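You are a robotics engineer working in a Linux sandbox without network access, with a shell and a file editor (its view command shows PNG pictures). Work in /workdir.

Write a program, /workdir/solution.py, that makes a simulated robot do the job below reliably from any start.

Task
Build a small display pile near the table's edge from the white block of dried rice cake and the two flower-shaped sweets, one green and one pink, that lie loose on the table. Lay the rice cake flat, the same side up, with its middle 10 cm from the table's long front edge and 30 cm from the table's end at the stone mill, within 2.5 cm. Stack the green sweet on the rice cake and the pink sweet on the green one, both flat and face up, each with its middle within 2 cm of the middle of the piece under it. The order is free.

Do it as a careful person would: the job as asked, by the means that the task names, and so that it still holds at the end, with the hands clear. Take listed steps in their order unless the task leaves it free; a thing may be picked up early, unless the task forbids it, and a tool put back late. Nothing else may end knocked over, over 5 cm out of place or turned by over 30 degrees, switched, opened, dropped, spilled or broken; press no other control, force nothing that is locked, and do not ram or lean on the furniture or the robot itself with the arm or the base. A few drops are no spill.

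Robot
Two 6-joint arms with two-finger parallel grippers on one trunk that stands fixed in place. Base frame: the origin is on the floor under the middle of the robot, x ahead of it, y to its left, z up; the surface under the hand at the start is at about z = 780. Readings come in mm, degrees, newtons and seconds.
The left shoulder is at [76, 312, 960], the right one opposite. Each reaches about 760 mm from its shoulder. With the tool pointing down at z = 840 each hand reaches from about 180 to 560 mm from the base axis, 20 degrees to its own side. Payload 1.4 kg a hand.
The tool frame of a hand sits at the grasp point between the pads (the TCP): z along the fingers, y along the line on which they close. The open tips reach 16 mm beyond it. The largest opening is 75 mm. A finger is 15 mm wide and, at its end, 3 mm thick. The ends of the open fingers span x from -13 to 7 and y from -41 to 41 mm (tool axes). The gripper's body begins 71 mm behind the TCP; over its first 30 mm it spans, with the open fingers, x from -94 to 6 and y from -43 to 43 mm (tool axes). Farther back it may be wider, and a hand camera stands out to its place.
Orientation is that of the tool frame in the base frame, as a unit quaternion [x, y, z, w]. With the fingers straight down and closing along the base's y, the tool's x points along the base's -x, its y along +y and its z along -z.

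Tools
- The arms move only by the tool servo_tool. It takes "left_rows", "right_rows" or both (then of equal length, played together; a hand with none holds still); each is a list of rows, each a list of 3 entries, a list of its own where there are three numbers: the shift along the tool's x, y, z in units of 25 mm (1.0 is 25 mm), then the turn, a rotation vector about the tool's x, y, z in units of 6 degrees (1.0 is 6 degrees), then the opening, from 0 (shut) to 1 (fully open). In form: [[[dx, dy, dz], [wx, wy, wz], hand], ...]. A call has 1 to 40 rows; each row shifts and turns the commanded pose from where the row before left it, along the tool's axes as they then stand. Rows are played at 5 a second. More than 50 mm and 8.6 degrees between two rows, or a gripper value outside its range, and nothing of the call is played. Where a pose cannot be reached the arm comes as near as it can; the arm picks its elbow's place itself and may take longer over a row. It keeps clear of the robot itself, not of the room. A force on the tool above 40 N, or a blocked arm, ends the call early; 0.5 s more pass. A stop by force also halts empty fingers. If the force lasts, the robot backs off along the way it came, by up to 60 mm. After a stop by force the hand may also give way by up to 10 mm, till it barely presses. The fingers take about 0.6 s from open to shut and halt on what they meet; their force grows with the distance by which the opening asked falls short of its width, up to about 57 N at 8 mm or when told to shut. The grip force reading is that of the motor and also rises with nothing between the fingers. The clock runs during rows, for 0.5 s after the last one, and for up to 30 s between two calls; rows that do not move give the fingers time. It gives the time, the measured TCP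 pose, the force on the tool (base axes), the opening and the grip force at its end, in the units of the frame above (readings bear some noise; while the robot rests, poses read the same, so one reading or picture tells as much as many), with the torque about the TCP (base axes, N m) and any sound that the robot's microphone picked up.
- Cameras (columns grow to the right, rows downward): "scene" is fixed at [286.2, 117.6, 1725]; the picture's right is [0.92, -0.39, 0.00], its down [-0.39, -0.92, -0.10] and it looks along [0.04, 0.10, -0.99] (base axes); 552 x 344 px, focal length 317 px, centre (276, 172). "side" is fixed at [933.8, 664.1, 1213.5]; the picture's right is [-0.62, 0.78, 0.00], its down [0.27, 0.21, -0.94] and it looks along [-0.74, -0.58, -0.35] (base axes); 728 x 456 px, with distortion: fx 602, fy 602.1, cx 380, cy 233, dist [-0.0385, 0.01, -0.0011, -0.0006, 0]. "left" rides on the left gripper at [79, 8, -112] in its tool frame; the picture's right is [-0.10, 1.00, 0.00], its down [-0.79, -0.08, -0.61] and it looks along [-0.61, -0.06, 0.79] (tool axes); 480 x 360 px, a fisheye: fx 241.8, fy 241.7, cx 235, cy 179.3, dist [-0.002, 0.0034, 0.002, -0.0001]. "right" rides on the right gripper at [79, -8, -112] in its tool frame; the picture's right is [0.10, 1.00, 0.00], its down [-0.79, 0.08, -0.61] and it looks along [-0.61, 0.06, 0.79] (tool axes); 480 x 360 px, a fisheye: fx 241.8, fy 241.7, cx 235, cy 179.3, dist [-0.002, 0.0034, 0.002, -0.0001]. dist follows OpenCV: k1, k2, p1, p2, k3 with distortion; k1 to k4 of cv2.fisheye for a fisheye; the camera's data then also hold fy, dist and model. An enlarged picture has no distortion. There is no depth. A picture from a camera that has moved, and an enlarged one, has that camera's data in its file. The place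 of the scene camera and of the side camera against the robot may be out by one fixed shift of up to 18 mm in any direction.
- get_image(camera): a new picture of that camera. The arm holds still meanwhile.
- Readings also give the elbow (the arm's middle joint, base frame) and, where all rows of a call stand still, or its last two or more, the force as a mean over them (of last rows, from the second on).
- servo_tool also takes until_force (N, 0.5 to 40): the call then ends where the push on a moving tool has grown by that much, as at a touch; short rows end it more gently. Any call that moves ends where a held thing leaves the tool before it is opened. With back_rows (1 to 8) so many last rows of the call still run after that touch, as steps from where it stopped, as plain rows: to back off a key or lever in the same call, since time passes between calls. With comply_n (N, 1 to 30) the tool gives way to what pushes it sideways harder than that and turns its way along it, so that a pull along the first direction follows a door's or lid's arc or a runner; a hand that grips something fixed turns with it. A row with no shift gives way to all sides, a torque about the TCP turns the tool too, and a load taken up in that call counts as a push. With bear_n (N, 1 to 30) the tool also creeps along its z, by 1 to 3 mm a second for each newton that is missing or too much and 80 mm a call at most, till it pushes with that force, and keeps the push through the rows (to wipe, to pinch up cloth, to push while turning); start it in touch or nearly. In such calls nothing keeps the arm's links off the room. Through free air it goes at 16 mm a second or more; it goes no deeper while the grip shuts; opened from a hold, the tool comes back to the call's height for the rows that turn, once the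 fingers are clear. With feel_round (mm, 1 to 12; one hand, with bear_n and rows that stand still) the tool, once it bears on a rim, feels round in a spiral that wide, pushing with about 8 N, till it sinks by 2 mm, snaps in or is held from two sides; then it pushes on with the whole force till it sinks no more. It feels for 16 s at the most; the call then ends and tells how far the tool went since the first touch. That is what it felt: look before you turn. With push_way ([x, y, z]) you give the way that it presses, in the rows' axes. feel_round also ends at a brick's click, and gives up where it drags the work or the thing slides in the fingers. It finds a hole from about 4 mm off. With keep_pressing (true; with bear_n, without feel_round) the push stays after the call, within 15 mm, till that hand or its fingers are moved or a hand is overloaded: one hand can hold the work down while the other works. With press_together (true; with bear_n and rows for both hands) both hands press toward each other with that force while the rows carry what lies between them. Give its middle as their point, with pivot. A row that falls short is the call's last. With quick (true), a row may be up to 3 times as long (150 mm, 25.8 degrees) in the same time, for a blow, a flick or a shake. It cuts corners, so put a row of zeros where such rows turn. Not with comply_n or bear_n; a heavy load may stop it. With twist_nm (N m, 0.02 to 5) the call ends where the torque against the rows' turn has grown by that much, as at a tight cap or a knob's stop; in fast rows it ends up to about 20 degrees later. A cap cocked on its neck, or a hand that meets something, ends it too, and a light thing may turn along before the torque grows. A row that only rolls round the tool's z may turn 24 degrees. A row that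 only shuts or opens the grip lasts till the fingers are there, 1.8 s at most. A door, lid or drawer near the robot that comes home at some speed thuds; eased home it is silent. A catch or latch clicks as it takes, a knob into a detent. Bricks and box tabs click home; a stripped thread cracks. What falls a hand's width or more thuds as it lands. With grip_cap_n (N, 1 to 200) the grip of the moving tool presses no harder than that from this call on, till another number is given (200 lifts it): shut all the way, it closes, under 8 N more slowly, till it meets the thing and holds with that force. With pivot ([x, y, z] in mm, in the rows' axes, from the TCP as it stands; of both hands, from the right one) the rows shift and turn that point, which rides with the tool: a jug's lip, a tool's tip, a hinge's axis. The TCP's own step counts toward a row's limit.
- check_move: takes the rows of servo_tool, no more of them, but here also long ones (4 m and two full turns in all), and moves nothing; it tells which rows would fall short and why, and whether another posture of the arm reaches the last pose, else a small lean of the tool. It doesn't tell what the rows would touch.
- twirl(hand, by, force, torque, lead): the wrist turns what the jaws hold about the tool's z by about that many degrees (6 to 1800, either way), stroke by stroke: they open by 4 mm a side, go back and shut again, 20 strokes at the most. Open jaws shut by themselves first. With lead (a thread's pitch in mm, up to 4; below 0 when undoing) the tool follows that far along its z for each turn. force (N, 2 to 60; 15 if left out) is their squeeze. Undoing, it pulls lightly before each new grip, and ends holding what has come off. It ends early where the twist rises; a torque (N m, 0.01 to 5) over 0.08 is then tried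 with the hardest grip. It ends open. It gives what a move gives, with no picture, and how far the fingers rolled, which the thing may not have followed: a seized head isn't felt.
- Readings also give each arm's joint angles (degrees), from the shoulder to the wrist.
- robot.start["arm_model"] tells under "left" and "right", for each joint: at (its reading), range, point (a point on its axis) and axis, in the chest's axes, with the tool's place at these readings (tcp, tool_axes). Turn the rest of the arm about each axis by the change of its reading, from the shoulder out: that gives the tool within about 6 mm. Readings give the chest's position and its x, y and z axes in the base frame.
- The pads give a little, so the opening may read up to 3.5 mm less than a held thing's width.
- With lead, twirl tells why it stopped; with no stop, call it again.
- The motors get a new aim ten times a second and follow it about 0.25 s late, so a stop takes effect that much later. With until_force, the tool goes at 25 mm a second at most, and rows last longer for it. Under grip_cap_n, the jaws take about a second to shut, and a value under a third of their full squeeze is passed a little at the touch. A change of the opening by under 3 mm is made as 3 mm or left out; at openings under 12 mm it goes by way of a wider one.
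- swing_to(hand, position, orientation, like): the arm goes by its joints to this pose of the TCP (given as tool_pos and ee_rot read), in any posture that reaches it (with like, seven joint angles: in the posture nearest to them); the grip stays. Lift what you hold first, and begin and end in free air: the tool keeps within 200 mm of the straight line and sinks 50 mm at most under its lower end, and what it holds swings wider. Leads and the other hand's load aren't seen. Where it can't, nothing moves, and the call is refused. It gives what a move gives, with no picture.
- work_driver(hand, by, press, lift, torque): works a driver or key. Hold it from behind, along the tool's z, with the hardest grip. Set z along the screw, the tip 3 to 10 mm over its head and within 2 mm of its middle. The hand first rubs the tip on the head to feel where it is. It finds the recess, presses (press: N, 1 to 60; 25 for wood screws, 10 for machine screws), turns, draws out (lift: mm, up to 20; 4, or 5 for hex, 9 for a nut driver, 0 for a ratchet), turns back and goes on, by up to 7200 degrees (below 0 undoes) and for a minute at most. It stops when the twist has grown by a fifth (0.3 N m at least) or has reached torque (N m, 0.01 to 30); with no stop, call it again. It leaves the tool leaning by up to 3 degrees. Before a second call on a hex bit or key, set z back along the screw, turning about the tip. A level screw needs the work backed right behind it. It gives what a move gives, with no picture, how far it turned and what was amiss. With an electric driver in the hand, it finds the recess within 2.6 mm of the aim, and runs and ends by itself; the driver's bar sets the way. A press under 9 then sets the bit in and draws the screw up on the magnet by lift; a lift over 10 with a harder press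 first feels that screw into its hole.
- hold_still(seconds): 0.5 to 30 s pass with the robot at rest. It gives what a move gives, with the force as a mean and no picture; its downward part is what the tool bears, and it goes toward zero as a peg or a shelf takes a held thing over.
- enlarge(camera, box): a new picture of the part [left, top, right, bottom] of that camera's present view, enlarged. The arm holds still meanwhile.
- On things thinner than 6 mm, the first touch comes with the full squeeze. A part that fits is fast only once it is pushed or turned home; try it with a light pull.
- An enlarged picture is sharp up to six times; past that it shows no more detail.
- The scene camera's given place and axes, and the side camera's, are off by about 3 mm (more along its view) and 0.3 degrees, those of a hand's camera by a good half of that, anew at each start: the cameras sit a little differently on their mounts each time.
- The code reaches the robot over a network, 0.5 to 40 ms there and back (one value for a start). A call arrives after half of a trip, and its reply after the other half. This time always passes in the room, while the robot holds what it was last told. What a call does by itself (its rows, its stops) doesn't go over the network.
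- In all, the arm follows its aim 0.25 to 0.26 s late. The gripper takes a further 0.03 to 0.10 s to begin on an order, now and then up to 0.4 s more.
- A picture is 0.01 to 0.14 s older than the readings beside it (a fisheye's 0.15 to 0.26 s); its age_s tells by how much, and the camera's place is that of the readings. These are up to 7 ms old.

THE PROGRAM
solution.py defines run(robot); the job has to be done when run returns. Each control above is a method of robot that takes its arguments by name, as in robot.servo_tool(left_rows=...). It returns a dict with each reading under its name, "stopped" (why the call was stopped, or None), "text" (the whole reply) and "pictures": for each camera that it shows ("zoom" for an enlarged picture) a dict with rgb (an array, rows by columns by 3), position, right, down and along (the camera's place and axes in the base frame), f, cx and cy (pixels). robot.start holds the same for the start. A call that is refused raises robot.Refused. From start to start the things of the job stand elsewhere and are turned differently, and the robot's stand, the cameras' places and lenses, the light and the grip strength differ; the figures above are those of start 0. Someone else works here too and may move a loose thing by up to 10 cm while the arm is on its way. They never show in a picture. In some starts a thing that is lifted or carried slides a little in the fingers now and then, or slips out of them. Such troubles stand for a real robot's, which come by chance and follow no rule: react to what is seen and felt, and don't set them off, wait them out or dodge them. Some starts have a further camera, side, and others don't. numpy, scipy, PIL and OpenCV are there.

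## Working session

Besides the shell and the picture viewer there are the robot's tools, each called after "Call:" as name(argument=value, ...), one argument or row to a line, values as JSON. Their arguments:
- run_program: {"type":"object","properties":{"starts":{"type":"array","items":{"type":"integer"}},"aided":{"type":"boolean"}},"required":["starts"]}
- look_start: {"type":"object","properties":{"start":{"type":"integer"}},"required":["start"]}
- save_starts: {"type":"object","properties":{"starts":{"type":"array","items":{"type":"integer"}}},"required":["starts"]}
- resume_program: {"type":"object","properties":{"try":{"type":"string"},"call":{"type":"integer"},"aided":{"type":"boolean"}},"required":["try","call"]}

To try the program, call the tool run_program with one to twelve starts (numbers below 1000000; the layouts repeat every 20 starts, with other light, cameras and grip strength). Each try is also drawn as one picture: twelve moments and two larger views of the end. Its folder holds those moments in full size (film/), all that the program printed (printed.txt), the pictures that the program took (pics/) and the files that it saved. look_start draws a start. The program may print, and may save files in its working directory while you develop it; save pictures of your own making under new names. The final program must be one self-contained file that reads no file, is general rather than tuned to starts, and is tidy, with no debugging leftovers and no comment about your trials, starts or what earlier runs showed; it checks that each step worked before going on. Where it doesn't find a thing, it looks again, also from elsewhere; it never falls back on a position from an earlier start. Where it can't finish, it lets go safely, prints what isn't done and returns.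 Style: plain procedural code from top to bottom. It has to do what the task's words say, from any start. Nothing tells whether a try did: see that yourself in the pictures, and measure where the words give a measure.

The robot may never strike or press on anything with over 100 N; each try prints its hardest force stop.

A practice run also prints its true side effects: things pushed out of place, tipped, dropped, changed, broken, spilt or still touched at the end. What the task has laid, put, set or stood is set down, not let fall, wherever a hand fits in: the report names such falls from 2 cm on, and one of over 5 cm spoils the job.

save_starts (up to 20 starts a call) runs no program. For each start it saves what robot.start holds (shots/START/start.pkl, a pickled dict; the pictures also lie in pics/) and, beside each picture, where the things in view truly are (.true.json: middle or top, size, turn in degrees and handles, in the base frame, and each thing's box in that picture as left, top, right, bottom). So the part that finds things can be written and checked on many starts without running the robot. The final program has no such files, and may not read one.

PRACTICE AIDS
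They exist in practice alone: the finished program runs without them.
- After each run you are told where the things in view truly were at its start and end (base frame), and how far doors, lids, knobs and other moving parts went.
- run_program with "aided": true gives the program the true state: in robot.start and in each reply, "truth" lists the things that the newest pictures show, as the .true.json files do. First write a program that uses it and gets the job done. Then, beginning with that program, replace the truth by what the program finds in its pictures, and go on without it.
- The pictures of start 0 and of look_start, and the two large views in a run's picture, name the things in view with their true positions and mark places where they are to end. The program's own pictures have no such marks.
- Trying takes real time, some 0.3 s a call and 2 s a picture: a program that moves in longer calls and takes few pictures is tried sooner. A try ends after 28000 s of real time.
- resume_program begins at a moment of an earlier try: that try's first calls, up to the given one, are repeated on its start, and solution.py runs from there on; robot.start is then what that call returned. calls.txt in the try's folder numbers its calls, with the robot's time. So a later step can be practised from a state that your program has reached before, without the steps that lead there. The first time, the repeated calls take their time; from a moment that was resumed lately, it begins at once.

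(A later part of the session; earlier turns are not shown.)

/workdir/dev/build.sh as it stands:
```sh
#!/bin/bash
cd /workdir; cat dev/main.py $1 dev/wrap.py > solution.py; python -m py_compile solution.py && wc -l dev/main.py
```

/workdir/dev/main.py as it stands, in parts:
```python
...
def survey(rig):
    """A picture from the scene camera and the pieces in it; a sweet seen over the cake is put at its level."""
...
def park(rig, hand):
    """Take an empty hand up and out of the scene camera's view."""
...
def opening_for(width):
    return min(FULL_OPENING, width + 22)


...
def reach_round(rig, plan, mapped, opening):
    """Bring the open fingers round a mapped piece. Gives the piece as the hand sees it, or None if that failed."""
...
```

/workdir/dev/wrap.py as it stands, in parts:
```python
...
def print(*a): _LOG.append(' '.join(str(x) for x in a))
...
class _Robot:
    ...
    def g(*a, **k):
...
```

Call:
run_program(
  starts=[7,102,101,104,65,28],
  aided=true,
)

```text
start 7: the program ran to its end; ended at 1048 s after 588 calls; force stops 0; side effects: rice cake broken; picture: runs/023_start7/film.png
truly, at the start (base frame, mm): dried rice cake middle [422.0, 169.0, 787.0], turned -13.0 degrees; table front strip top [410.0, 330.0, 780.0], turned -90.0 degrees; pressed sugar sweet middle [483.0, -12.0, 786.0], turned 142.0 degrees; pressed sugar sweet middle [460.0, 49.0, 786.0], turned -28.0 degrees; tin lid middle [630.0, -120.0, 859.0], turned -98.0 degrees; soybean tin middle [630.0, -120.0, 822.0], turned -98.0 degrees; teaspoon middle [565.0, 130.0, 787.0], turned -84.0 degrees; wooden paddle middle [575.0, 332.0, 784.0], turned -86.0 degrees; tin lid middle [655.0, 410.0, 859.0], turned -98.0 degrees; kitchen scale tare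 button middle [632.0, 510.0, 799.0], slid to -0.0 (shut 0.0, open 2.0); matcha tin middle [655.0, 410.0, 822.0], turned -98.0 degrees
truly, at the end (base frame, mm): dried rice cake middle [466.0, 153.0, 787.0], turned 2.0 degrees; table front strip top [410.0, 330.0, 780.0], turned -90.0 degrees; pressed sugar sweet middle [483.0, -12.0, 786.0], turned 142.0 degrees; pressed sugar sweet middle [460.0, 49.0, 786.0], turned -28.0 degrees; teaspoon middle [565.0, 130.0, 787.0], turned -84.0 degrees; wooden paddle middle [575.0, 332.0, 784.0], turned -86.0 degrees; kitchen timer middle [660.0, 240.0, 797.0], turned -90.0 degrees; kitchen timer dial middle [660.0, 240.0, 828.0], turned to 0.0 degrees (shut 0.0, open 355.0); induction plate heat dial middle [739.0, 90.0, 817.0], turned to 210.0 degrees (shut 210.0, open 0.0); matcha tin middle [655.0, 410.0, 822.0], turned -98.0 degrees; tin lid middle [655.0, 410.0, 859.0], turned -98.0 degrees; soybean tin middle [630.0, -120.0, 822.0], turned -98.0 degrees; tin lid middle [630.0, -120.0, 859.0], turned -98.0 degrees; kitchen scale tare button middle [632.0, 510.0, 799.0], slid to -0.0 (shut 0.0, open 2.0); tin lid middle [630.0, -330.0, 859.0], turned -98.0 degrees; soybean flour tin middle [630.0, -330.0, 822.0], turned -98.0 degrees
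truly, parts that move: kitchen scale tare button slides from 0 (shut) to 2 (open) mm: -0 at the start, -0 to -0 on the way, -0 at the end; kitchen timer dial turns from 0 (shut) to 355 (open) degrees: 0 at the start, 0 to 0 on the way, 0 at the end; induction plate heat dial turns from 210 (shut) to 0 (open) degrees: 210 at the start, 210 to 210 on the way, 210 at the end
211 lines; G c1near 0.0,45.5 0.0,45.4

start 102: the program ran to its end; ended at 1036 s after 590 calls; force stops 0; side effects: rice cake broken; rice cake is still touched; picture: runs/023_start102/film.png
truly, at the start (base frame, mm): dried rice cake middle [336.0, 22.0, 787.0], turned 90.0 degrees; table front strip top [460.0, 330.0, 780.0], turned -90.0 degrees; pressed sugar sweet middle [555.0, -95.0, 786.0], turned -13.0 degrees; pressed sugar sweet middle [437.0, -12.0, 786.0], turned 162.0 degrees; teaspoon middle [615.0, 130.0, 787.0], turned -84.0 degrees; wooden paddle middle [625.0, 332.0, 784.0], turned -86.0 degrees; tin lid middle [680.0, -120.0, 859.0], turned -98.0 degrees; soybean tin middle [680.0, -120.0, 822.0], turned -98.0 degrees; kitchen timer dial middle [710.0, 240.0, 828.0], turned to 0.0 degrees (shut 0.0, open 355.0); tin lid middle [680.0, -330.0, 859.0], turned -98.0 degrees
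truly, at the end (base frame, mm): dried rice cake middle [334.0, 40.0, 788.0], turned 90.0 degrees; table front strip top [460.0, 330.0, 780.0], turned -90.0 degrees; pressed sugar sweet middle [555.0, -95.0, 786.0], turned -13.0 degrees; pressed sugar sweet middle [437.0, -12.0, 786.0], turned 162.0 degrees; teaspoon middle [615.0, 130.0, 787.0], turned -84.0 degrees; soybean tin middle [680.0, -120.0, 822.0], turned -98.0 degrees; tin lid middle [680.0, -120.0, 859.0], turned -98.0 degrees; wooden paddle middle [625.0, 332.0, 784.0], turned -86.0 degrees; kitchen timer middle [710.0, 240.0, 797.0], turned -90.0 degrees; kitchen timer dial middle [710.0, 240.0, 828.0], turned to 0.0 degrees (shut 0.0, open 355.0); kitchen scale tare button middle [682.0, 510.0, 799.0], slid to -0.0 (shut 0.0, open 2.0)
truly, parts that move: kitchen timer dial turns from 0 (shut) to 355 (open) degrees: 0 at the start, 0 to 0 on the way, 0 at the end; kitchen scale tare button slides from 0 (shut) to 2 (open) mm: -0 at the start, -0 to -0 on the way, -0 at the end
214 lines; G c1near 25.1,2.6 25.1,2.1

start 101: the program ran to its end; ended at 1114 s after 586 calls; force stops 0; side effects: rice cake broken; rice cake is still touched; picture: runs/023_start101/film.png
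truly, at the start (base frame, mm): dried rice cake middle [337.0, 60.0, 787.0], turned 106.0 degrees; table front strip top [410.0, 280.0, 780.0], turned -90.0 degrees; pressed sugar sweet middle [474.0, -27.0, 786.0], turned -83.0 degrees; pressed sugar sweet middle [343.0, -20.0, 786.0], turned -137.0 degrees; tin lid middle [630.0, -170.0, 859.0], turned -98.0 degrees; soybean tin middle [630.0, -170.0, 822.0], turned -98.0 degrees; teaspoon middle [565.0, 80.0, 787.0], turned -84.0 degrees; wooden paddle middle [575.0, 282.0, 784.0], turned -86.0 degrees; tin lid middle [630.0, -380.0, 859.0], turned -98.0 degrees; soybean flour tin middle [630.0, -380.0, 822.0], turned -98.0 degrees; kitchen timer dial middle [660.0, 190.0, 828.0], turned to 0.0 degrees (shut 0.0, open 355.0); kitchen timer middle [660.0, 190.0, 797.0], turned -90.0 degrees; tin lid middle [655.0, 360.0, 859.0], turned -98.0 degrees; matcha tin middle [655.0, 360.0, 822.0], turned -98.0 degrees
truly, at the end (base frame, mm): dried rice cake middle [334.0, 58.0, 788.0], turned 106.0 degrees; table front strip top [410.0, 280.0, 780.0], turned -90.0 degrees; pressed sugar sweet middle [474.0, -27.0, 786.0], turned -83.0 degrees; pressed sugar sweet middle [343.0, -20.0, 786.0], turned -137.0 degrees; teaspoon middle [565.0, 80.0, 787.0], turned -84.0 degrees; wooden paddle middle [575.0, 282.0, 784.0], turned -86.0 degrees; kitchen timer middle [660.0, 190.0, 797.0], turned -90.0 degrees; kitchen timer dial middle [660.0, 190.0, 828.0], turned to 0.0 degrees (shut 0.0, open 355.0); soybean tin middle [630.0, -170.0, 822.0], turned -98.0 degrees; tin lid middle [630.0, -170.0, 859.0], turned -98.0 degrees; induction plate heat dial middle [739.0, 40.0, 817.0], turned to 210.0 degrees (shut 210.0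, open 0.0); kitchen scale tare button middle [632.0, 460.0, 799.0], slid to -0.0 (shut 0.0, open 2.0); tin lid middle [655.0, 360.0, 859.0], turned -98.0 degrees; matcha tin middle [655.0, 360.0, 822.0], turned -98.0 degrees
truly, parts that move: kitchen timer dial turns from 0 (shut) to 355 (open) degrees: 0 at the start, 0 to 0 on the way, 0 at the end; kitchen scale tare button slides from 0 (shut) to 2 (open) mm: -0 at the start, -0 to -0 on the way, -0 at the end; induction plate heat dial turns from 210 (shut) to 0 (open) degrees: 210 at the start, 210 to 210 on the way, 210 at the end
208 lines; G c1near 20.1,1.2 20.1,0.6

start 104: the program ran to its end; ended at 1078 s after 586 calls; force stops 0; side effects: rice cake broken; picture: runs/023_start104/film.png
truly, at the start (base frame, mm): dried rice cake middle [360.0, 138.0, 787.0], turned 80.0 degrees; table front strip top [410.0, 280.0, 780.0], turned -90.0 degrees; pressed sugar sweet middle [502.0, -26.0, 786.0], turned 49.0 degrees; pressed sugar sweet middle [386.0, -37.0, 786.0], turned -138.0 degrees; tin lid middle [630.0, -170.0, 859.0], turned -98.0 degrees; soybean tin middle [630.0, -170.0, 822.0], turned -98.0 degrees; teaspoon middle [565.0, 80.0, 787.0], turned -84.0 degrees; wooden paddle middle [575.0, 282.0, 784.0], turned -86.0 degrees; tin lid middle [630.0, -380.0, 859.0], turned -98.0 degrees; soybean flour tin middle [630.0, -380.0, 822.0], turned -98.0 degrees
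truly, at the end (base frame, mm): dried rice cake middle [359.0, 184.0, 787.0], turned 62.0 degrees; table front strip top [410.0, 280.0, 780.0], turned -90.0 degrees; pressed sugar sweet middle [502.0, -26.0, 786.0], turned 49.0 degrees; pressed sugar sweet middle [386.0, -37.0, 786.0], turned -138.0 degrees; teaspoon middle [565.0, 80.0, 787.0], turned -84.0 degrees; wooden paddle middle [575.0, 282.0, 784.0], turned -86.0 degrees; kitchen timer middle [660.0, 190.0, 797.0], turned -90.0 degrees; kitchen timer dial middle [660.0, 190.0, 828.0], turned to 0.0 degrees (shut 0.0, open 355.0); matcha tin middle [655.0, 360.0, 822.0], turned -98.0 degrees; tin lid middle [655.0, 360.0, 859.0], turned -98.0 degrees; induction plate heat dial middle [739.0, 40.0, 817.0], turned to 210.0 degrees (shut 210.0, open 0.0); soybean tin middle [630.0, -170.0, 822.0], turned -98.0 degrees; tin lid middle [630.0, -170.0, 859.0], turned -98.0 degrees
truly, parts that move: kitchen timer dial turns from 0 (shut) to 355 (open) degrees: 0 at the start, 0 to 0 on the way, 0 at the end; induction plate heat dial turns from 210 (shut) to 0 (open) degrees: 210 at the start, 210 to 210 on the way, 210 at the end
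208 lines; G c1near 0.0,38.0 0.0,38.4

start 65: the program ran to its end; ended at 905 s after 586 calls; force stops 0; side effects: rice cake is still touched; picture: runs/023_start65/film.png
truly, at the start (base frame, mm): dried rice cake middle [317.0, 81.0, 787.0], turned -128.0 degrees; table front strip top [360.0, 280.0, 780.0], turned -90.0 degrees; pressed sugar sweet middle [418.0, 31.0, 786.0], turned -58.0 degrees; pressed sugar sweet middle [387.0, -108.0, 786.0], turned 152.0 degrees; tin lid middle [580.0, -170.0, 859.0], turned -98.0 degrees; soybean tin middle [580.0, -170.0, 822.0], turned -98.0 degrees; teaspoon middle [515.0, 80.0, 787.0], turned -84.0 degrees; tin lid middle [580.0, -380.0, 859.0], turned -98.0 degrees; wooden paddle middle [525.0, 282.0, 784.0], turned -86.0 degrees; soybean flour tin middle [580.0, -380.0, 822.0], turned -98.0 degrees; kitchen timer dial middle [610.0, 190.0, 828.0], turned to 0.0 degrees (shut 0.0, open 355.0); kitchen timer middle [610.0, 190.0, 797.0], turned -90.0 degrees
truly, at the end (base frame, mm): dried rice cake middle [324.0, 102.0, 787.0], turned -127.0 degrees; table front strip top [360.0, 280.0, 780.0], turned -90.0 degrees; pressed sugar sweet middle [418.0, 31.0, 786.0], turned -58.0 degrees; pressed sugar sweet middle [387.0, -108.0, 786.0], turned 152.0 degrees; teaspoon middle [515.0, 80.0, 787.0], turned -84.0 degrees; wooden paddle middle [525.0, 282.0, 784.0], turned -86.0 degrees; kitchen timer middle [610.0, 190.0, 797.0], turned -90.0 degrees; kitchen timer dial middle [610.0, 190.0, 828.0], turned to 0.0 degrees (shut 0.0, open 355.0); kitchen scale tare button middle [582.0, 460.0, 799.0], slid to -0.0 (shut 0.0, open 2.0); soybean tin middle [580.0, -170.0, 822.0], turned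 -98.0 degrees; tin lid middle [580.0, -170.0, 859.0], turned -98.0 degrees; induction plate heat dial middle [689.0, 40.0, 817.0], turned to 210.0 degrees (shut 210.0, open 0.0); tin lid middle [605.0, 360.0, 859.0], turned -98.0 degrees; matcha tin middle [605.0, 360.0, 822.0], turned -98.0 degrees; kitchen scale middle [665.0, 520.0, 789.0], turned -87.0 degrees
truly, parts that move: kitchen timer dial turns from 0 (shut) to 355 (open) degrees: 0 at the start, 0 to 0 on the way, 0 at the end; kitchen scale tare button slides from 0 (shut) to 2 (open) mm: -0 at the start, -0 to -0 on the way, -0 at the end; induction plate heat dial turns from 210 (shut) to 0 (open) degrees: 210 at the start, 210 to 210 on the way, 210 at the end
208 lines; G c1near 37.4,1.4 37.4,1.9

start 28: the program ran to its end; ended at 967 s after 588 calls; force stops 0; side effects: none; picture: runs/023_start28/film.png
truly, at the start (base frame, mm): dried rice cake middle [293.0, 203.0, 787.0], turned -71.0 degrees; table front strip top [360.0, 380.0, 780.0], turned -90.0 degrees; pressed sugar sweet middle [427.0, 69.0, 786.0], turned 169.0 degrees; pressed sugar sweet middle [279.0, 2.0, 786.0], turned -119.0 degrees; teaspoon middle [515.0, 180.0, 787.0], turned -84.0 degrees; tin lid middle [580.0, -70.0, 859.0], turned -98.0 degrees; wooden paddle middle [525.0, 382.0, 784.0], turned -86.0 degrees; kitchen timer dial middle [610.0, 290.0, 828.0], turned to 0.0 degrees (shut 0.0, open 355.0); soybean tin middle [580.0, -70.0, 822.0], turned -98.0 degrees; kitchen timer middle [610.0, 290.0, 797.0], turned -90.0 degrees; tin lid middle [580.0, -280.0, 859.0], turned -98.0 degrees; soybean flour tin middle [580.0, -280.0, 822.0], turned -98.0 degrees; induction plate heat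 dial middle [689.0, 140.0, 817.0], turned to 210.0 degrees (shut 210.0, open 0.0); tin lid middle [605.0, 460.0, 859.0], turned -98.0 degrees; matcha tin middle [605.0, 460.0, 822.0], turned -98.0 degrees; small dish middle [708.0, -180.0, 792.0], turned -90.0 degrees
truly, at the end (base frame, mm): dried rice cake middle [269.0, 237.0, 787.0], turned -90.0 degrees; table front strip top [360.0, 380.0, 780.0], turned -90.0 degrees; pressed sugar sweet middle [427.0, 69.0, 786.0], turned 169.0 degrees; pressed sugar sweet middle [279.0, 2.0, 786.0], turned -119.0 degrees; teaspoon middle [515.0, 180.0, 787.0], turned -84.0 degrees; wooden paddle middle [525.0, 382.0, 784.0], turned -86.0 degrees; kitchen timer middle [610.0, 290.0, 797.0], turned -90.0 degrees; kitchen timer dial middle [610.0, 290.0, 828.0], turned to 0.0 degrees (shut 0.0, open 355.0); soybean tin middle [580.0, -70.0, 822.0], turned -98.0 degrees; tin lid middle [580.0, -280.0, 859.0], turned -98.0 degrees; tin lid middle [580.0, -70.0, 859.0], turned -98.0 degrees; induction plate heat dial middle [689.0, 140.0, 817.0], turned to 210.0 degrees (shut 210.0, open 0.0); matcha tin middle [605.0, 460.0, 822.0], turned -98.0 degrees; tin lid middle [605.0, 460.0, 859.0], turned -98.0 degrees; soybean flour tin middle [580.0, -280.0, 822.0], turned -98.0 degrees
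truly, parts that move: kitchen timer dial turns from 0 (shut) to 355 (open) degrees: 0 at the start, 0 to 0 on the way, 0 at the end; induction plate heat dial turns from 210 (shut) to 0 (open) degrees: 210 at the start, 210 to 210 on the way, 210 at the end; kitchen scale tare button slides from 0 (shut) to 2 (open) mm: -0 at the start, -0 to -0 on the way, -0 at the end
211 lines; G c1near 0.0,45.3 0.0,46.1
```

```bash
cd /workdir; cat > dev/grip.py <<'E'
import sys,glob,numpy as np,collections
st=collections.defaultdict(list);ev=collections.Counter()
for f in sorted(sum((glob.glob(f'runs/{a}_*/dbg.txt') for a in sys.argv[1:]),[])):
    G=[l.split()[1:] for l in open(f) if l.startswith('G ')]
    R=[[tuple(map(float,x.strip('!').split(','))) for x in g[1:]] for g in G]
    free=np.array([r[-1][0]+r[-1][1] for r in R])
    print(f,len(G),'free',np.median(free[:10]).round(1),np.median(free[-10:]).round(1))
    i=0
    while i<len(G):
        before=np.median(free[max(0,i-7):i]) if i>2 else 38
        if np.median(free[i:i+5])<before-0.9 and free[i]<before-0.9:
            print('   dent at',i,[' '.join(g) for g in G[max(0,i-2):i+2]]);ev[G[i][0]]+=1
            free[max(0,i-7):i]=np.median(free[i:i+5])
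        st[G[i][0]].append(R[i][-1][1]);i+=1
for k,v in st.items(): print(k,len(v),'dents',ev[k],'force pct',np.percentile(v,[0,5,25,50,75,95,100]).round(1))
E
python dev/grip.py 023
```

```text
runs/023_start101/dbg.txt 180 free 38.0 21.1
   dent at 12 ['c3near 35.2,2.8 35.2,2.2', 'c1near 37.4,1.0 37.4,1.3', 'c3 31.2,21.2 26.4,9.5', 'c1+3 24.0,3.5 22.9,7.0 22.9,6.5']
   dent at 17 ['c1 24.9,2.8 24.9,2.9', 'c3near 20.4,5.1 21.0,7.4', 'c1near 25.2,0.1 25.2,1.0', 'c3 22.1,4.2 22.1,4.3']
   dent at 51 ['c1+3 23.0,1.8 19.6,7.1 19.6,6.7', 'c2 19.1,6.9 19.7,6.2', 'c1 22.3,1.9 22.2,1.5', 'c3near 19.4,6.5 19.5,7.6']
   dent at 59 ['c1 22.2,1.5 22.2,1.7', 'c3near 19.4,6.2 19.5,7.5', 'c1near 22.7,0.9 22.7,1.4', 'c3 20.0,5.7 20.0,5.2']
   dent at 71 ['c1 22.6,0.6 22.6,1.0', 'c3near 19.6,4.8 19.6,5.1', 'c1near 22.8,0.4 22.8,0.8', 'c3 19.7,4.8 19.7,4.7']
   dent at 86 ['c3 19.9,2.1 19.9,3.0', 'c1+3 19.1,4.1 19.1,3.8 19.1,4.2', 'c2 20.6,2.2 20.6,1.7', 'c1 20.4,2.0 20.4,1.9']
   dent at 134 ['c3 17.5,5.7 17.5,6.0', 'c1+3 20.5,1.1 17.1,7.0 17.2,7.5', 'c2 19.4,2.2 19.4,1.9', 'c1 19.8,1.7 19.8,2.4']
   dent at 175 ['c1near 19.2,1.8 19.2,1.3', 'c3 17.5,5.9 17.5,5.2', 'c1+3 19.2,1.5 19.2,2.1 19.2,2.0', 'c2 16.6,8.1 17.1,6.6']
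runs/023_start102/dbg.txt 180 free 38.4 25.0
   dent at 12 ['c3near 34.3,3.2 34.3,3.8', 'c1near 37.6,1.4 37.6,1.8', 'c3 35.2,2.4 35.2,2.5', 'c1+3 37.4,1.0 32.6,5.9 32.6,6.1']
   dent at 40 ['c2 37.0,1.1 37.0,1.5', 'c1 37.2,1.6 37.2,1.0', 'c3near 35.6,1.8 35.6,1.6', 'c1near 36.1,1.5 36.1,2.3']
   dent at 43 ['c1near 36.1,1.5 36.1,2.3', 'c3 35.6,2.4 35.6,1.9', 'c1+3 31.5,17.5 26.8,8.5 27.1,7.1', 'c2 28.8,4.1 28.8,3.4']
   dent at 56 ['c3 28.6,4.3 28.6,4.0', 'c1+3 31.0,1.7 24.0,23.5 24.9,7.9', 'c2 29.0,1.8 29.0,2.4', 'c1 28.4,1.8 28.4,1.5']
   dent at 70 ['c2 29.0,1.2 29.0,2.2', 'c1 28.6,2.3 28.6,2.0', 'c3near 27.3,2.8 27.3,2.4', 'c1near 28.6,1.5 28.6,1.6']
   dent at 82 ['c2 22.4,14.8 23.3,6.5', 'c1 23.1,7.7 23.5,6.1', 'c3near 24.4,4.3 24.4,3.9', 'c1near 25.1,3.4 25.1,3.5']
   dent at 92 ['c3 25.5,3.2 25.5,2.6', 'c1+3 27.9,2.3 23.1,7.2 23.1,7.6', 'c2 28.6,1.6 23.8,6.0', 'c1 28.2,1.9 27.9,2.1']
   dent at 94 ['c2 28.6,1.6 23.8,6.0', 'c1 28.2,1.9 27.9,2.1', 'c3near 25.7,2.2 25.7,2.2', 'c1near 27.9,1.0 28.2,1.5']
   dent at 104 ['c3 23.1,7.6 21.8,6.6', 'c1+3 25.3,2.0 25.3,2.0 25.3,2.3', 'c2 25.7,1.8 25.7,1.7', 'c1 25.1,2.0 25.1,2.2']
   dent at 136 ['c2 26.2,2.1 26.2,2.0', 'c1 26.4,1.3 26.4,1.9', 'c3near 23.8,2.3 23.8,2.2', 'c1near 26.2,1.9 26.2,1.7']
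   dent at 138 ['c3near 23.8,2.3 23.8,2.2', 'c1near 26.2,1.9 26.2,1.7', 'c3 23.8,1.9 23.8,2.0', 'c1+3 24.9,1.4 20.5,9.0 20.7,7.9']
   dent at 152 ['c3 22.9,2.2 22.9,1.8', 'c1+3 24.9,1.1 20.7,6.3 20.7,6.5', 'c2 23.1,2.8 23.1,1.9', 'c1 23.3,1.0 23.3,2.4']
   dent at 162 ['c3near 22.7,2.0 22.7,2.9', 'c1near 22.9,1.4 22.9,2.0', 'c3 22.7,2.0 22.7,2.0', 'c1+3 20.9,5.7 20.9,4.8 20.9,4.9']
runs/023_start104/dbg.txt 180 free 38.2 40.0
   dent at 38 ['c3 35.9,2.5 35.9,2.0', 'c1+3 38.1,0.7 31.6,6.8 31.6,6.2', 'c2 34.0,3.2 34.0,2.4', 'c1 34.3,2.9 34.3,2.2']
   dent at 95 ['c1 34.2,2.8 34.2,2.7', 'c3near 32.5,4.6 32.5,4.7', 'c1near 29.8,8.3 27.0,1.6', 'c3 23.8,13.2 23.6,7.3']
   dent at 101 ['c1 25.3,3.7 25.3,3.5', 'c3near 21.2,13.1 21.8,6.6', 'c1near 25.2,1.6 25.2,0.7', 'c3 22.8,4.6 22.8,4.7']
   dent at 108 ['c3near 22.4,4.1 22.4,4.2', 'c1near 23.0,3.4 23.0,3.0', 'c3 8.3,0.0! 0.7,0.2', 'c1+3 0.0,42.1 0.0,41.7 0.0,42.4']
   dent at 121 ['c1near 0.0,33.8 0.0,34.1', 'c3 0.0,45.5 0.0,46.1', 'c1+3 0.0,11.2 0.0,11.5 0.0,10.8', 'c2 0.0,30.9 0.0,30.7']
   dent at 128 ['c3 0.0,36.1 0.0,35.9', 'c1+3 0.0,42.8 0.0,43.1 0.0,42.9', 'c2 0.0,9.8 0.0,9.5', 'c1 0.0,11.6 0.0,10.8']
   dent at 142 ['c2 0.0,41.2 0.0,40.6', 'c1 0.0,32.3 0.0,32.8', 'c3near 0.0,11.8 0.0,12.2', 'c1near 0.0,45.8 0.0,46.6']
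   dent at 150 ['c3near 0.0,46.0 0.0,46.2', 'c1near 0.0,46.0 0.0,46.0', 'c3 0.0,32.8 0.0,33.5', 'c1+3 0.0,31.5 0.0,31.8 0.0,31.5']
   dent at 154 ['c2 0.0,41.4 0.0,41.3', 'c1 0.0,43.7 0.0,45.1', 'c3near 0.0,10.6 0.0,10.2', 'c1near 0.0,46.1 0.0,45.6']
   dent at 158 ['c3 0.0,45.7 0.0,45.8', 'c1+3 0.0,23.9 0.0,23.4 0.0,23.3', 'c2 0.0,0.2 0.0,0.3', 'c1 0.0,0.0 0.0,0.1']
   dent at 165 ['c1+3 0.0,41.9 0.0,40.9 0.0,41.8', 'c2 0.0,45.1 0.0,44.6', 'c1 0.0,15.1 0.0,15.8', 'c3near 0.0,28.4 0.0,28.9']
   dent at 177 ['c1+3 0.0,45.6 0.0,45.5 0.0,46.4', 'c2 0.0,45.9 0.0,44.8', 'c1 0.0,30.8 0.0,29.9', 'c3near 0.0,42.1 0.0,41.5']
runs/023_start28/dbg.txt 180 free 39.0 41.8
   dent at 9 ['c1+3 38.7,2.1 38.7,2.4 38.7,2.0', 'c2 37.4,3.5 37.4,2.8', 'c1 38.1,1.1 38.1,0.4', 'c3near 35.8,2.2 35.8,2.5']
   dent at 18 ['c3near 37.8,3.0 37.8,2.9', 'c1near 39.7,1.4 39.7,1.3', 'c3 33.3,4.9 33.3,5.2', 'c1+3 37.8,2.0 37.8,2.6 37.8,2.7']
   dent at 150 ['c3near 0.0,45.4 0.0,45.2', 'c1near 0.0,45.3 0.0,45.3', 'c3 0.0,10.8 0.0,10.6', 'c1+3 0.0,45.9 0.0,45.3 0.0,45.5']
   dent at 157 ['c1near 0.0,45.7 0.0,44.9', 'c3 0.0,43.9 0.0,43.1', 'c1+3 0.0,19.7 0.0,19.2 0.0,19.8', 'c2 0.0,22.0 0.0,22.4']
   dent at 160 ['c2 0.0,22.0 0.0,22.4', 'c1 0.0,31.0 0.0,30.7', 'c3near 0.0,13.5 0.0,13.8', 'c1near 0.0,6.7 0.0,6.4']
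   dent at 174 ['c3near 0.0,1.3 0.0,1.3', 'c1near 0.0,45.0 0.0,45.0', 'c3 0.0,35.6 0.0,35.3', 'c1+3 0.0,39.7 0.0,39.7 0.0,40.3']
runs/023_start65/dbg.txt 180 free 38.2 37.8
   dent at 82 ['c2 34.6,3.1 34.6,3.2', 'c1 37.4,1.6 37.4,1.3', 'c3near 34.6,3.3 34.6,3.0', 'c1near 34.9,2.5 34.9,2.5']
runs/023_start7/dbg.txt 180 free 38.3 20.5
   dent at 14 ['c3 34.1,3.8 34.1,4.0', 'c1+3 37.4,1.8 30.4,13.4 27.7,19.5', 'c2 29.3,3.9 29.3,4.3', 'c1 32.3,1.2 32.3,1.6']
   dent at 61 ['c1near 32.6,1.5 32.6,0.7', 'c3 29.5,4.6 29.5,3.9', 'c1+3 31.7,2.0 24.2,0.6 24.2,7.8', 'c2 23.1,14.8 22.7,9.4']
   dent at 63 ['c1+3 31.7,2.0 24.2,0.6 24.2,7.8', 'c2 23.1,14.8 22.7,9.4', 'c1 24.9,3.2 24.9,2.7', 'c3near 21.6,6.9 22.2,7.3']
   dent at 65 ['c1 24.9,3.2 24.9,2.7', 'c3near 21.6,6.9 22.2,7.3', 'c1near 25.5,1.9 25.5,1.3', 'c3 22.9,6.0 22.9,5.5']
   dent at 77 ['c1 25.7,1.7 25.7,2.2', 'c3near 22.9,5.6 22.9,5.8', 'c1near 25.3,1.8 25.3,2.0', 'c3 22.0,7.4 22.4,6.7']
   dent at 83 ['c1 25.5,1.0 25.5,1.3', 'c3near 22.4,4.9 22.4,4.5', 'c1near 23.1,3.3 23.1,3.1', 'c3 22.7,4.3 22.7,4.4']
   dent at 107 ['c1 21.1,5.9 21.1,6.6', 'c3near 22.0,4.4 22.0,4.1', 'c1near 23.5,1.5 23.5,2.0', 'c3 23.1,2.7 23.1,2.8']
   dent at 171 ['c1+3 22.4,2.0 22.4,1.6 22.4,2.1', 'c2 21.3,4.2 21.3,3.4', 'c1 0.0,5.0 0.0,4.9', 'c3near 0.0,27.0 0.0,26.9']
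   dent at 174 ['c3near 0.0,27.0 0.0,26.9', 'c1near 0.0,30.9 0.0,30.9', 'c3 0.0,2.7 0.0,2.5', 'c1+3 0.0,16.4 0.0,16.1 0.0,16.3']
c3 180 dents 10 force pct [ 0.   1.9  2.4  3.6  5.  33.6 46.1]
c1+3 180 dents 5 force pct [ 1.2  2.   3.4  5.1  7.  29.9 46.4]
c2 180 dents 10 force pct [ 0.2  1.4  2.2  3.4  4.  31.1 46. ]
c1 180 dents 6 force pct [ 0.1  0.4  1.1  1.6  2.5 22.5 45.8]
c3near 180 dents 9 force pct [ 1.3  1.8  2.3  3.7  5.3 28.7 46.2]
c1near 180 dents 9 force pct [ 0.2  0.6  1.   1.6  2.8 41.8 46.6]
```

```bash
cd /workdir && for s in 65 28 104 102; do echo == $s; grep "^G " runs/023_start$s/dbg.txt | awk '{printf "%s:%s%s  ", $2, $3, ($2=="c1+3" ? ">" $4 : "")} NR%6==0 {print ""}' | head -$([ $s = 65 ] && echo 30 || echo 12); done
```

```text
== 65
c3:33.8,3.6  c1+3:38.2,0.6>32.8,6.1  c2:33.8,4.2  c1:37.1,1.7  c3near:34.2,3.6  c1near:37.4,1.5  
c3:34.2,3.6  c1+3:38.2,0.3>33.1,4.8  c2:34.9,3.0  c1:37.4,1.7  c3near:34.2,3.7  c1near:38.2,1.2  
c3:35.6,2.6  c1+3:37.8,1.0>33.1,5.3  c2:33.8,3.8  c1:37.4,1.4  c3near:34.2,4.0  c1near:37.4,1.5  
c3:34.2,3.3  c1+3:38.2,0.8>33.5,4.2  c2:37.1,1.3  c1:37.4,1.0  c3near:36.0,2.0  c1near:37.4,1.4  
c3:36.0,2.3  c1+3:37.1,1.6>33.8,4.0  c2:33.8,3.8  c1:37.1,1.1  c3near:36.0,2.4  c1near:38.2,0.6  
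c3:35.6,2.3  c1+3:38.2,0.8>33.8,3.9  c2:33.5,4.9  c1:37.4,0.8  c3near:33.8,3.8  c1near:38.2,0.7  
c3:33.8,3.6  c1+3:37.4,1.2>32.0,6.8  c2:34.6,3.4  c1:37.8,0.7  c3near:35.6,2.9  c1near:36.7,1.7  
c3:35.6,2.2  c1+3:36.7,1.4>32.4,6.1  c2:34.2,3.7  c1:38.5,0.7  c3near:34.2,3.9  c1near:38.2,0.8  
c3:35.6,2.2  c1+3:37.8,1.2>33.1,4.8  c2:34.9,2.9  c1:37.1,0.9  c3near:33.8,3.9  c1near:37.1,1.9  
c3:35.6,2.3  c1+3:37.8,1.0>32.8,5.4  c2:33.8,4.4  c1:37.1,0.7  c3near:33.8,3.7  c1near:38.2,0.7  
c3:35.6,2.2  c1+3:37.1,1.2>32.8,4.9  c2:33.8,4.2  c1:38.2,0.8  c3near:33.8,3.9  c1near:38.2,1.4  
c3:35.6,2.1  c1+3:37.1,1.1>32.4,6.2  c2:34.2,3.6  c1:37.4,1.3  c3near:32.8,5.8  c1near:36.7,1.4  
c3:33.8,3.7  c1+3:37.1,1.6>35.3,2.3  c2:33.8,3.9  c1:37.4,0.9  c3near:36.0,1.8  c1near:38.2,1.2  
c3:34.6,3.0  c1+3:37.4,0.6>33.1,5.9  c2:34.6,3.1  c1:37.4,1.6  c3near:34.6,3.3  c1near:34.9,2.5  
c3:35.6,2.0  c1+3:34.9,3.4>34.9,3.2  c2:34.6,3.2  c1:36.7,0.7  c3near:33.8,4.0  c1near:37.1,1.2  
c3:35.6,3.0  c1+3:37.8,1.3>33.1,5.1  c2:33.8,3.9  c1:38.2,1.0  c3near:35.6,2.5  c1near:37.8,0.8  
c3:33.8,4.5  c1+3:37.8,1.1>32.4,6.1  c2:34.2,3.1  c1:38.2,0.8  c3near:34.2,3.7  c1near:38.2,0.8  
c3:34.2,3.6  c1+3:37.4,1.3>32.8,6.1  c2:33.1,4.2  c1:38.5,0.9  c3near:32.8,5.8  c1near:36.7,0.9  
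c3:34.6,3.4  c1+3:34.9,3.1>34.9,2.7  c2:34.6,3.3  c1:37.4,1.1  c3near:34.6,3.0  c1near:36.7,1.3  
c3:35.6,2.3  c1+3:37.4,1.1>33.8,4.0  c2:34.6,3.3  c1:36.7,1.7  c3near:35.6,2.3  c1near:37.8,0.7  
c3:33.8,4.2  c1+3:37.1,1.8>32.4,6.1  c2:34.2,3.1  c1:38.5,0.2  c3near:34.2,2.9  c1near:37.4,0.8  
c3:36.0,1.9  c1+3:38.2,1.3>32.4,6.3  c2:34.2,3.4  c1:37.4,1.0  c3near:32.8,5.1  c1near:38.2,0.9  
c3:33.8,3.7  c1+3:37.1,1.3>33.8,4.1  c2:34.6,3.1  c1:37.8,0.7  c3near:33.8,3.8  c1near:37.1,1.0  
c3:35.6,2.6  c1+3:37.8,0.5>33.1,5.3  c2:34.6,3.2  c1:36.7,1.4  c3near:33.8,4.2  c1near:37.1,1.1  
c3:36.0,1.6  c1+3:38.2,1.0>32.8,6.1  c2:32.8,5.0  c1:37.1,1.1  c3near:34.2,3.6  c1near:38.2,0.7  
c3:35.6,2.2  c1+3:37.8,1.1>32.8,5.5  c2:34.6,3.1  c1:37.8,1.1  c3near:34.6,2.9  c1near:37.4,1.0  
c3:35.3,2.6  c1+3:38.2,0.8>33.1,4.6  c2:34.2,4.0  c1:38.2,0.6  c3near:33.8,4.3  c1near:37.4,1.6  
c3:34.2,3.5  c1+3:38.2,1.1>34.6,3.2  c2:34.2,3.6  c1:37.4,1.1  c3near:33.8,4.1  c1near:37.1,1.1  
c3:35.6,2.0  c1+3:36.7,0.9>33.5,5.0  c2:34.2,3.3  c1:34.2,4.2  c3near:34.2,3.3  c1near:38.2,0.3  
c3:36.0,2.2  c1+3:38.2,0.8>34.2,3.6  c2:34.2,3.5  c1:37.4,1.4  c3near:34.2,3.9  c1near:37.4,1.4  
== 28
c3:35.5,2.5  c1+3:36.8,1.6>33.6,4.0  c2:37.1,1.3  c1:38.4,1.3  c3near:35.8,1.9  c1near:38.1,1.1  
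c3:38.4,3.0  c1+3:38.7,2.1>38.7,2.4  c2:37.4,3.5  c1:38.1,1.1  c3near:35.8,2.2  c1near:37.8,1.1  
c3:35.5,2.5  c1+3:38.4,0.8>33.3,4.8  c2:37.8,2.3  c1:38.1,2.3  c3near:37.8,3.0  c1near:39.7,1.4  
c3:33.3,4.9  c1+3:37.8,2.0>37.8,2.6  c2:34.2,4.3  c1:38.1,0.7  c3near:35.5,2.1  c1near:37.8,1.4  
c3:35.5,2.5  c1+3:38.1,0.8>34.6,2.9  c2:34.6,3.3  c1:38.7,1.5  c3near:35.5,2.1  c1near:38.4,0.3  
c3:35.8,2.0  c1+3:37.8,0.9>34.2,3.4  c2:34.9,3.4  c1:37.8,1.0  c3near:34.6,3.5  c1near:38.7,0.5  
c3:33.9,4.0  c1+3:37.8,0.4>33.0,4.8  c2:34.6,3.2  c1:37.8,1.0  c3near:34.6,3.6  c1near:33.3,4.8  
c3:34.2,3.5  c1+3:38.1,1.1>32.3,5.8  c2:34.2,3.5  c1:38.1,1.2  c3near:33.9,4.1  c1near:38.1,0.5  
c3:35.8,2.8  c1+3:37.8,1.6>34.6,2.7  c2:34.6,3.1  c1:35.2,3.1  c3near:35.5,2.3  c1near:37.8,0.9  
c3:35.2,2.6  c1+3:37.8,1.2>33.0,5.1  c2:34.6,3.9  c1:38.4,0.4  c3near:35.8,2.1  c1near:37.1,1.4  
c3:34.2,3.9  c1+3:37.8,0.4>33.3,4.9  c2:34.9,2.8  c1:37.8,0.7  c3near:35.5,2.7  c1near:33.6,5.3  
c3:33.6,5.2  c1+3:37.8,0.8>32.6,6.2  c2:34.2,3.6  c1:38.1,0.6  c3near:35.5,2.4  c1near:37.8,1.0  
== 104
c3:33.8,4.5  c1+3:38.1,1.1>33.3,5.2  c2:34.2,3.6  c1:38.2,0.8  c3near:35.9,2.1  c1near:38.1,1.6  
c3:35.7,2.1  c1+3:37.7,1.0>33.2,4.8  c2:34.7,3.2  c1:37.7,0.9  c3near:34.5,3.5  c1near:38.6,0.2  
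c3:34.3,3.4  c1+3:38.4,0.9>36.2,1.9  c2:34.9,3.4  c1:37.2,1.6  c3near:35.9,2.1  c1near:37.7,0.9  
c3:34.3,3.4  c1+3:38.4,0.5>34.9,2.8  c2:34.5,4.0  c1:38.6,0.7  c3near:34.5,3.3  c1near:38.6,0.9  
c3:34.2,3.2  c1+3:34.2,3.8>34.2,3.5  c2:34.9,2.5  c1:37.7,0.6  c3near:35.4,2.0  c1near:38.4,0.9  
c3:36.0,2.3  c1+3:38.1,1.6>33.2,5.0  c2:34.7,3.3  c1:35.4,2.1  c3near:35.9,2.0  c1near:38.1,0.6  
c3:35.9,2.5  c1+3:38.1,0.7>31.6,6.8  c2:34.0,3.2  c1:34.3,2.9  c3near:35.0,2.3  c1near:34.5,2.2  
c3:35.0,2.0  c1+3:37.2,1.3>33.7,3.7  c2:35.4,1.8  c1:34.0,2.8  c3near:31.8,6.0  c1near:34.2,3.1  
c3:32.5,5.1  c1+3:37.6,1.3>32.5,4.6  c2:35.9,1.4  c1:33.7,3.4  c3near:33.3,3.7  c1near:34.9,2.1  
c3:33.7,3.5  c1+3:32.6,4.3>32.6,4.5  c2:33.3,3.3  c1:38.4,0.1  c3near:32.6,4.4  c1near:34.2,2.6  
c3:32.5,4.5  c1+3:37.6,0.7>32.8,4.4  c2:35.4,1.3  c1:33.8,2.9  c3near:32.1,5.5  c1near:34.7,2.4  
c3:31.6,6.8  c1+3:33.8,2.7>33.8,3.3  c2:35.2,1.3  c1:34.5,2.6  c3near:35.0,2.2  c1near:34.7,2.1  
== 102
c3:35.6,2.5  c1+3:35.6,2.8>35.6,2.1  c2:37.2,1.3  c1:38.5,2.0  c3near:34.1,4.0  c1near:37.4,1.4  
c3:34.1,3.0  c1+3:37.4,1.3>31.9,7.5  c2:33.2,4.4  c1:37.4,1.3  c3near:34.3,3.2  c1near:37.6,1.4  
c3:35.2,2.4  c1+3:37.4,1.0>32.6,5.9  c2:35.2,2.8  c1:38.5,1.5  c3near:35.2,2.9  c1near:37.4,0.9  
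c3:35.2,2.8  c1+3:37.4,0.9>34.1,3.6  c2:33.9,4.0  c1:37.2,1.7  c3near:33.4,4.2  c1near:38.7,1.7  
c3:33.7,4.0  c1+3:36.1,1.7>36.1,2.5  c2:33.2,4.1  c1:37.4,0.7  c3near:32.8,5.7  c1near:35.2,2.5  
c3:35.9,3.0  c1+3:38.1,0.8>34.1,3.5  c2:34.1,3.0  c1:37.4,1.4  c3near:35.2,2.8  c1near:37.4,2.2  
c3:35.9,2.1  c1+3:38.3,1.9>34.5,2.7  c2:37.0,1.1  c1:37.2,1.6  c3near:35.6,1.8  c1near:36.1,1.5  
c3:35.6,2.4  c1+3:31.5,17.5>26.8,8.5  c2:28.8,4.1  c1:31.0,1.7  c3near:29.7,3.1  c1near:31.0,1.4  
c3:27.7,5.9  c1+3:31.0,1.2>26.8,7.4  c2:28.6,3.4  c1:31.0,1.6  c3near:29.7,2.4  c1near:30.8,1.3  
c3:28.6,4.3  c1+3:31.0,1.7>24.0,23.5  c2:29.0,1.8  c1:28.4,1.8  c3near:26.4,4.7  c1near:28.6,1.2  
c3:25.3,6.0  c1+3:28.6,1.5>25.1,7.4  c2:28.4,1.3  c1:29.7,1.9  c3near:25.7,5.3  c1near:28.8,1.3  
c3:26.0,4.6  c1+3:29.0,1.2>24.6,7.5  c2:29.0,1.2  c1:28.6,2.3  c3near:27.3,2.8  c1near:28.6,1.5  
```

```bash
cd /workdir && cat > dev/grip2.py <<'E'
import sys,glob,numpy as np,collections,re
D=collections.defaultdict(list)
for f in sorted(glob.glob(f'runs/{sys.argv[1]}_*/dbg.txt')):
    L=open(f).read().split('\n')
    n=max(int(m.group(1)) for l in L if (m:=re.match(r'#(\d+)',l)))
    T={int(l.split()[0]):float(l.split()[1]) for l in open(f.replace('dbg','calls'))}
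    G=[l.split()[1:] for l in L if l.startswith('G ')]
    k=n; 
    for g in G:
        k+=1
        for j,x in enumerate(g[1:]):
            k+=1
            w,F=map(float,x.strip('!').split(','))
            if j==0 and w>10:
                D[g[0]].append(round(T[k]-T[k-1],1))
                if F>7.5: print(f[5:18],g,round(T[k]-T[k-1],1))
for k,v in D.items(): print(k,sorted(collections.Counter(v).items()))
E
python dev/grip2.py 023
```

```text
023_start101/ ['c3', '31.2,21.2', '26.4,9.5'] 4.0
023_start101/ ['c1', '21.2,23.1', '20.4,6.5'] 5.0
023_start101/ ['c3', '19.4,8.2', '19.4,7.2'] 4.3
023_start101/ ['c1near', '17.1,15.8', '18.0,6.1'] 4.2
023_start101/ ['c1near', '16.7,15.6', '17.7,6.4'] 3.9
023_start101/ ['c3near', '16.7,7.9', '17.1,7.7'] 4.0
023_start101/ ['c3near', '16.9,7.6', '16.9,7.1'] 4.2
023_start101/ ['c2', '16.6,8.1', '17.1,6.6'] 4.8
023_start102/ ['c1+3', '31.5,17.5', '26.8,8.5', '27.1,7.1'] 3.6
023_start102/ ['c2', '25.1,10.3', '24.2,2.4'] 4.3
023_start102/ ['c2', '22.4,14.8', '23.3,6.5'] 4.5
023_start102/ ['c1', '23.1,7.7', '23.5,6.1'] 4.5
023_start102/ ['c3', '23.1,7.6', '21.8,6.6'] 4.4
023_start102/ ['c3', '20.7,9.1', '21.1,7.1'] 4.6
023_start102/ ['c2', '20.2,8.6', '20.7,5.8'] 4.7
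023_start104/ ['c1near', '29.8,8.3', '27.0,1.6'] 2.8
023_start104/ ['c3', '23.8,13.2', '23.6,7.3'] 4.4
023_start104/ ['c3near', '21.2,13.1', '21.8,6.6'] 3.4
023_start7/db ['c2', '23.1,14.8', '22.7,9.4'] 4.5
023_start7/db ['c1', '21.1,13.4', '20.5,7.0'] 4.9
023_start7/db ['c3', '20.2,25.4', '20.0,7.0'] 4.8
023_start7/db ['c1', '19.1,16.9', '20.0,7.0'] 4.7
023_start7/db ['c3near', '19.6,9.3', '20.0,7.3'] 4.0
023_start7/db ['c3', '19.4,9.2', '19.8,6.0'] 4.3
c3 [(3.1, 12), (3.2, 6), (3.3, 34), (3.4, 6), (3.5, 25), (3.6, 4), (3.7, 5), (3.8, 2), (3.9, 4), (4.0, 5), (4.1, 17), (4.2, 7), (4.3, 8), (4.4, 5), (4.5, 12), (4.6, 7), (4.7, 2), (4.8, 1)]
c1+3 [(3.1, 25), (3.2, 4), (3.3, 37), (3.4, 14), (3.5, 6), (3.6, 2), (3.7, 4), (3.8, 3), (3.9, 7), (4.0, 3), (4.1, 24), (4.2, 5), (4.3, 15), (4.4, 4), (4.5, 5), (4.6, 3), (4.7, 1)]
c2 [(2.5, 1), (3.1, 11), (3.2, 8), (3.3, 42), (3.4, 15), (3.5, 5), (3.6, 3), (3.7, 6), (3.8, 1), (3.9, 7), (4.0, 5), (4.1, 14), (4.2, 7), (4.3, 11), (4.4, 4), (4.5, 12), (4.6, 3), (4.7, 2), (4.8, 3), (4.9, 2)]
c1 [(3.1, 12), (3.2, 8), (3.3, 52), (3.4, 7), (3.5, 6), (3.7, 7), (3.8, 2), (3.9, 8), (4.0, 3), (4.1, 11), (4.2, 5), (4.3, 12), (4.4, 5), (4.5, 14), (4.6, 3), (4.7, 2), (4.9, 2), (5.0, 1)]
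c3near [(2.1, 16), (2.2, 2), (2.3, 29), (2.4, 7), (2.5, 22), (2.6, 5), (2.7, 9), (2.8, 3), (2.9, 6), (3.0, 2), (3.1, 13), (3.2, 6), (3.3, 11), (3.4, 6), (3.5, 10), (3.6, 1), (3.7, 2), (3.8, 3), (3.9, 1), (4.0, 4), (4.2, 2)]
c1near [(2.1, 17), (2.2, 10), (2.3, 33), (2.4, 14), (2.5, 6), (2.6, 5), (2.7, 3), (2.8, 4), (2.9, 7), (3.0, 2), (3.1, 20), (3.2, 5), (3.3, 14), (3.4, 1), (3.5, 11), (3.6, 3), (3.7, 1), (3.8, 1), (3.9, 2), (4.2, 1)]
```

```bash
cd /workdir && cat > dev/grip2.py <<'E'
import sys,glob,numpy as np,collections,re
D=collections.defaultdict(list)
for s,N in ((65,180),(28,100),(104,38),(102,43),(101,12),(7,13)):
    f=f'runs/023_start{s}/dbg.txt'
    L=open(f).read().split('\n')
    n=max(int(m.group(1)) for l in L if (m:=re.match(r'#(\d+)',l)))
    T={int(l.split()[0]):float(l.split()[1]) for l in open(f.replace('dbg','calls'))}
    G=[l.split()[1:] for l in L if l.startswith('G ')][:N]
    k=n; 
    for g in G:
        k+=1
        D['open'+('near' if 'near' in g[0] else '')].append((round(T[k]-T[k-1],1),0))
        for j,x in enumerate(g[1:]):
            k+=1
            w,F=map(float,x.strip('!').split(','))
            if j==0 and w>10: D[g[0].replace('+3','')].append((round(T[k]-T[k-1],1),w))
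            elif j==1 and len(g)==4: D['second'].append((round(T[k]-T[k-1],1),w))
for k,v in D.items():
    print(k)
    for t in sorted({a for a,b in v}):
        w=[b for a,b in v if a==t]; print('   ',t,len(w),sorted(collections.Counter(np.round(w).astype(int).tolist()).items()))
E
python dev/grip2.py
```

```text
open
    0.9 185 [(0, 185)]
    1.0 69 [(0, 69)]
    1.1 2 [(0, 2)]
    1.3 3 [(0, 3)]
    1.4 1 [(0, 1)]
c3
    3.1 9 [(34, 1), (35, 1), (36, 7)]
    3.2 6 [(35, 1), (36, 5)]
    3.3 26 [(33, 1), (34, 15), (35, 4), (36, 5), (38, 1)]
    3.4 6 [(34, 2), (36, 4)]
    3.5 16 [(34, 3), (35, 2), (36, 11)]
    3.6 3 [(33, 1), (34, 1), (36, 1)]
    3.9 1 [(34, 1)]
c1
    3.1 32 [(33, 1), (34, 2), (35, 2), (37, 5), (38, 21), (39, 1)]
    3.2 12 [(34, 1), (35, 1), (36, 1), (37, 1), (38, 8)]
    3.3 62 [(35, 1), (37, 24), (38, 35), (39, 2)]
    3.4 20 [(37, 11), (38, 9)]
    3.5 1 [(37, 1)]
    3.6 1 [(36, 1)]
    3.7 1 [(38, 1)]
second
    1.7 51 [(32, 8), (33, 17), (34, 13), (35, 9), (36, 2), (38, 1), (39, 1)]
    1.8 13 [(32, 1), (33, 7), (34, 3), (35, 1), (36, 1)]
    2.2 1 [(33, 1)]
c2
    3.1 9 [(34, 5), (35, 4)]
    3.2 4 [(35, 4)]
    3.3 37 [(33, 3), (34, 18), (35, 10), (36, 1), (37, 4), (38, 1)]
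    3.4 11 [(33, 1), (34, 6), (35, 3), (37, 1)]
    3.5 2 [(35, 2)]
    3.9 1 [(35, 1)]
opennear
    0.7 10 [(0, 10)]
    0.8 3 [(0, 3)]
    0.9 78 [(0, 78)]
    1.0 31 [(0, 31)]
    1.1 1 [(0, 1)]
    1.2 3 [(0, 3)]
c3near
    2.1 11 [(34, 3), (35, 2), (36, 6)]
    2.2 2 [(33, 1), (36, 1)]
    2.3 26 [(33, 1), (34, 17), (35, 4), (36, 3), (38, 1)]
    2.4 6 [(34, 4), (35, 1), (36, 1)]
    2.5 15 [(33, 1), (35, 4), (36, 10)]
    2.6 1 [(33, 1)]
    2.7 2 [(33, 1), (34, 1)]
c1near
    2.1 13 [(34, 1), (35, 1), (36, 1), (37, 2), (38, 5), (39, 2), (40, 1)]
    2.2 6 [(38, 4), (39, 2)]
    2.3 30 [(35, 1), (37, 16), (38, 13)]
    2.4 9 [(37, 6), (38, 3)]
    2.5 1 [(38, 1)]
    2.6 2 [(34, 1), (38, 1)]
    2.8 2 [(33, 1), (37, 1)]
```

```bash
cd /workdir && cat > dev/p_grip.py <<'E'


class Done(BaseException): pass
def fingers(rig, hand, openings, **options):
    r = rig['robot'].r.servo_tool(**{hand + '_rows': [[[0,0,0],[0,0,0], o / 75] for o in openings]}, **options)
    t = r['time'] - rig['read']['time']
    rig['read'] = r
    return f"{r[hand+'_gripper_width']},{r[hand+'_grip_force']},{t:.1f},{int(bool(r['stopped']))}"
STRAT = {'f37': (37, 3), 'f36': (36, 3), 'f35': (35, 3), 'f36c7': (36, 7), 'f36c1': (36, 1.5)}
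def take_hold(rig, plan, mapped, width):
    hand = plan['hand']
    rng = np.random.default_rng(1)
    for block in range(6):
        piece = reach_round(rig, plan, mapped, opening_for(width))
        if piece:
            for cycle in range(8):
                for key, (floor, cap) in STRAT.items():
                    fingers(rig, hand, [rng.uniform(46, 49)])
                    print('G', key, fingers(rig, hand, [floor] * 3, grip_cap_n=cap), fingers(rig, hand, [floor]))
            fingers(rig, hand, [62])
        park(rig, hand)
        mapped = survey(rig)[1]['cake']
    raise Done
_run0 = run
def run(robot):
    try: _run0(robot)
    except Done: pass
E
cat > dev/grip.py <<'E'
import sys,glob,numpy as np,collections
st=collections.defaultdict(list)
for f in sorted(sum((glob.glob(f'runs/{a}_*/dbg.txt') for a in sys.argv[1:]),[])):
    G=[l.split()[1:] for l in open(f) if l.startswith('G ')]
    R=np.array([[list(map(float,x.split(','))) for x in g[1:]] for g in G])
    free=R[:,-1,0]+R[:,-1,1]
    print(f,len(G),'free',[float(np.median(free[i:i+20]).round(1)) for i in range(0,len(G),20)])
    for i,(g,r) in enumerate(zip(G,R)):
        st[g[0]].append(r)
        if r[:,1].max()>6.5 or r[:,0].min()<32.3: print('   ',i,g)
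for k,v in st.items():
    v=np.array(v);P=[0,2,10,50,90,98,100]
    print(k,len(v),'w',np.percentile(v[:,-1,0],P).round(1),'g',np.percentile(v[:,-1,1],P).round(1),'stops',v[:,:,3].mean(0).round(2),'t',np.percentile(v[:,0,2],[0,50,100]))
E
dev/build.sh dev/p_grip.py
```

```text
942 dev/main.py
```

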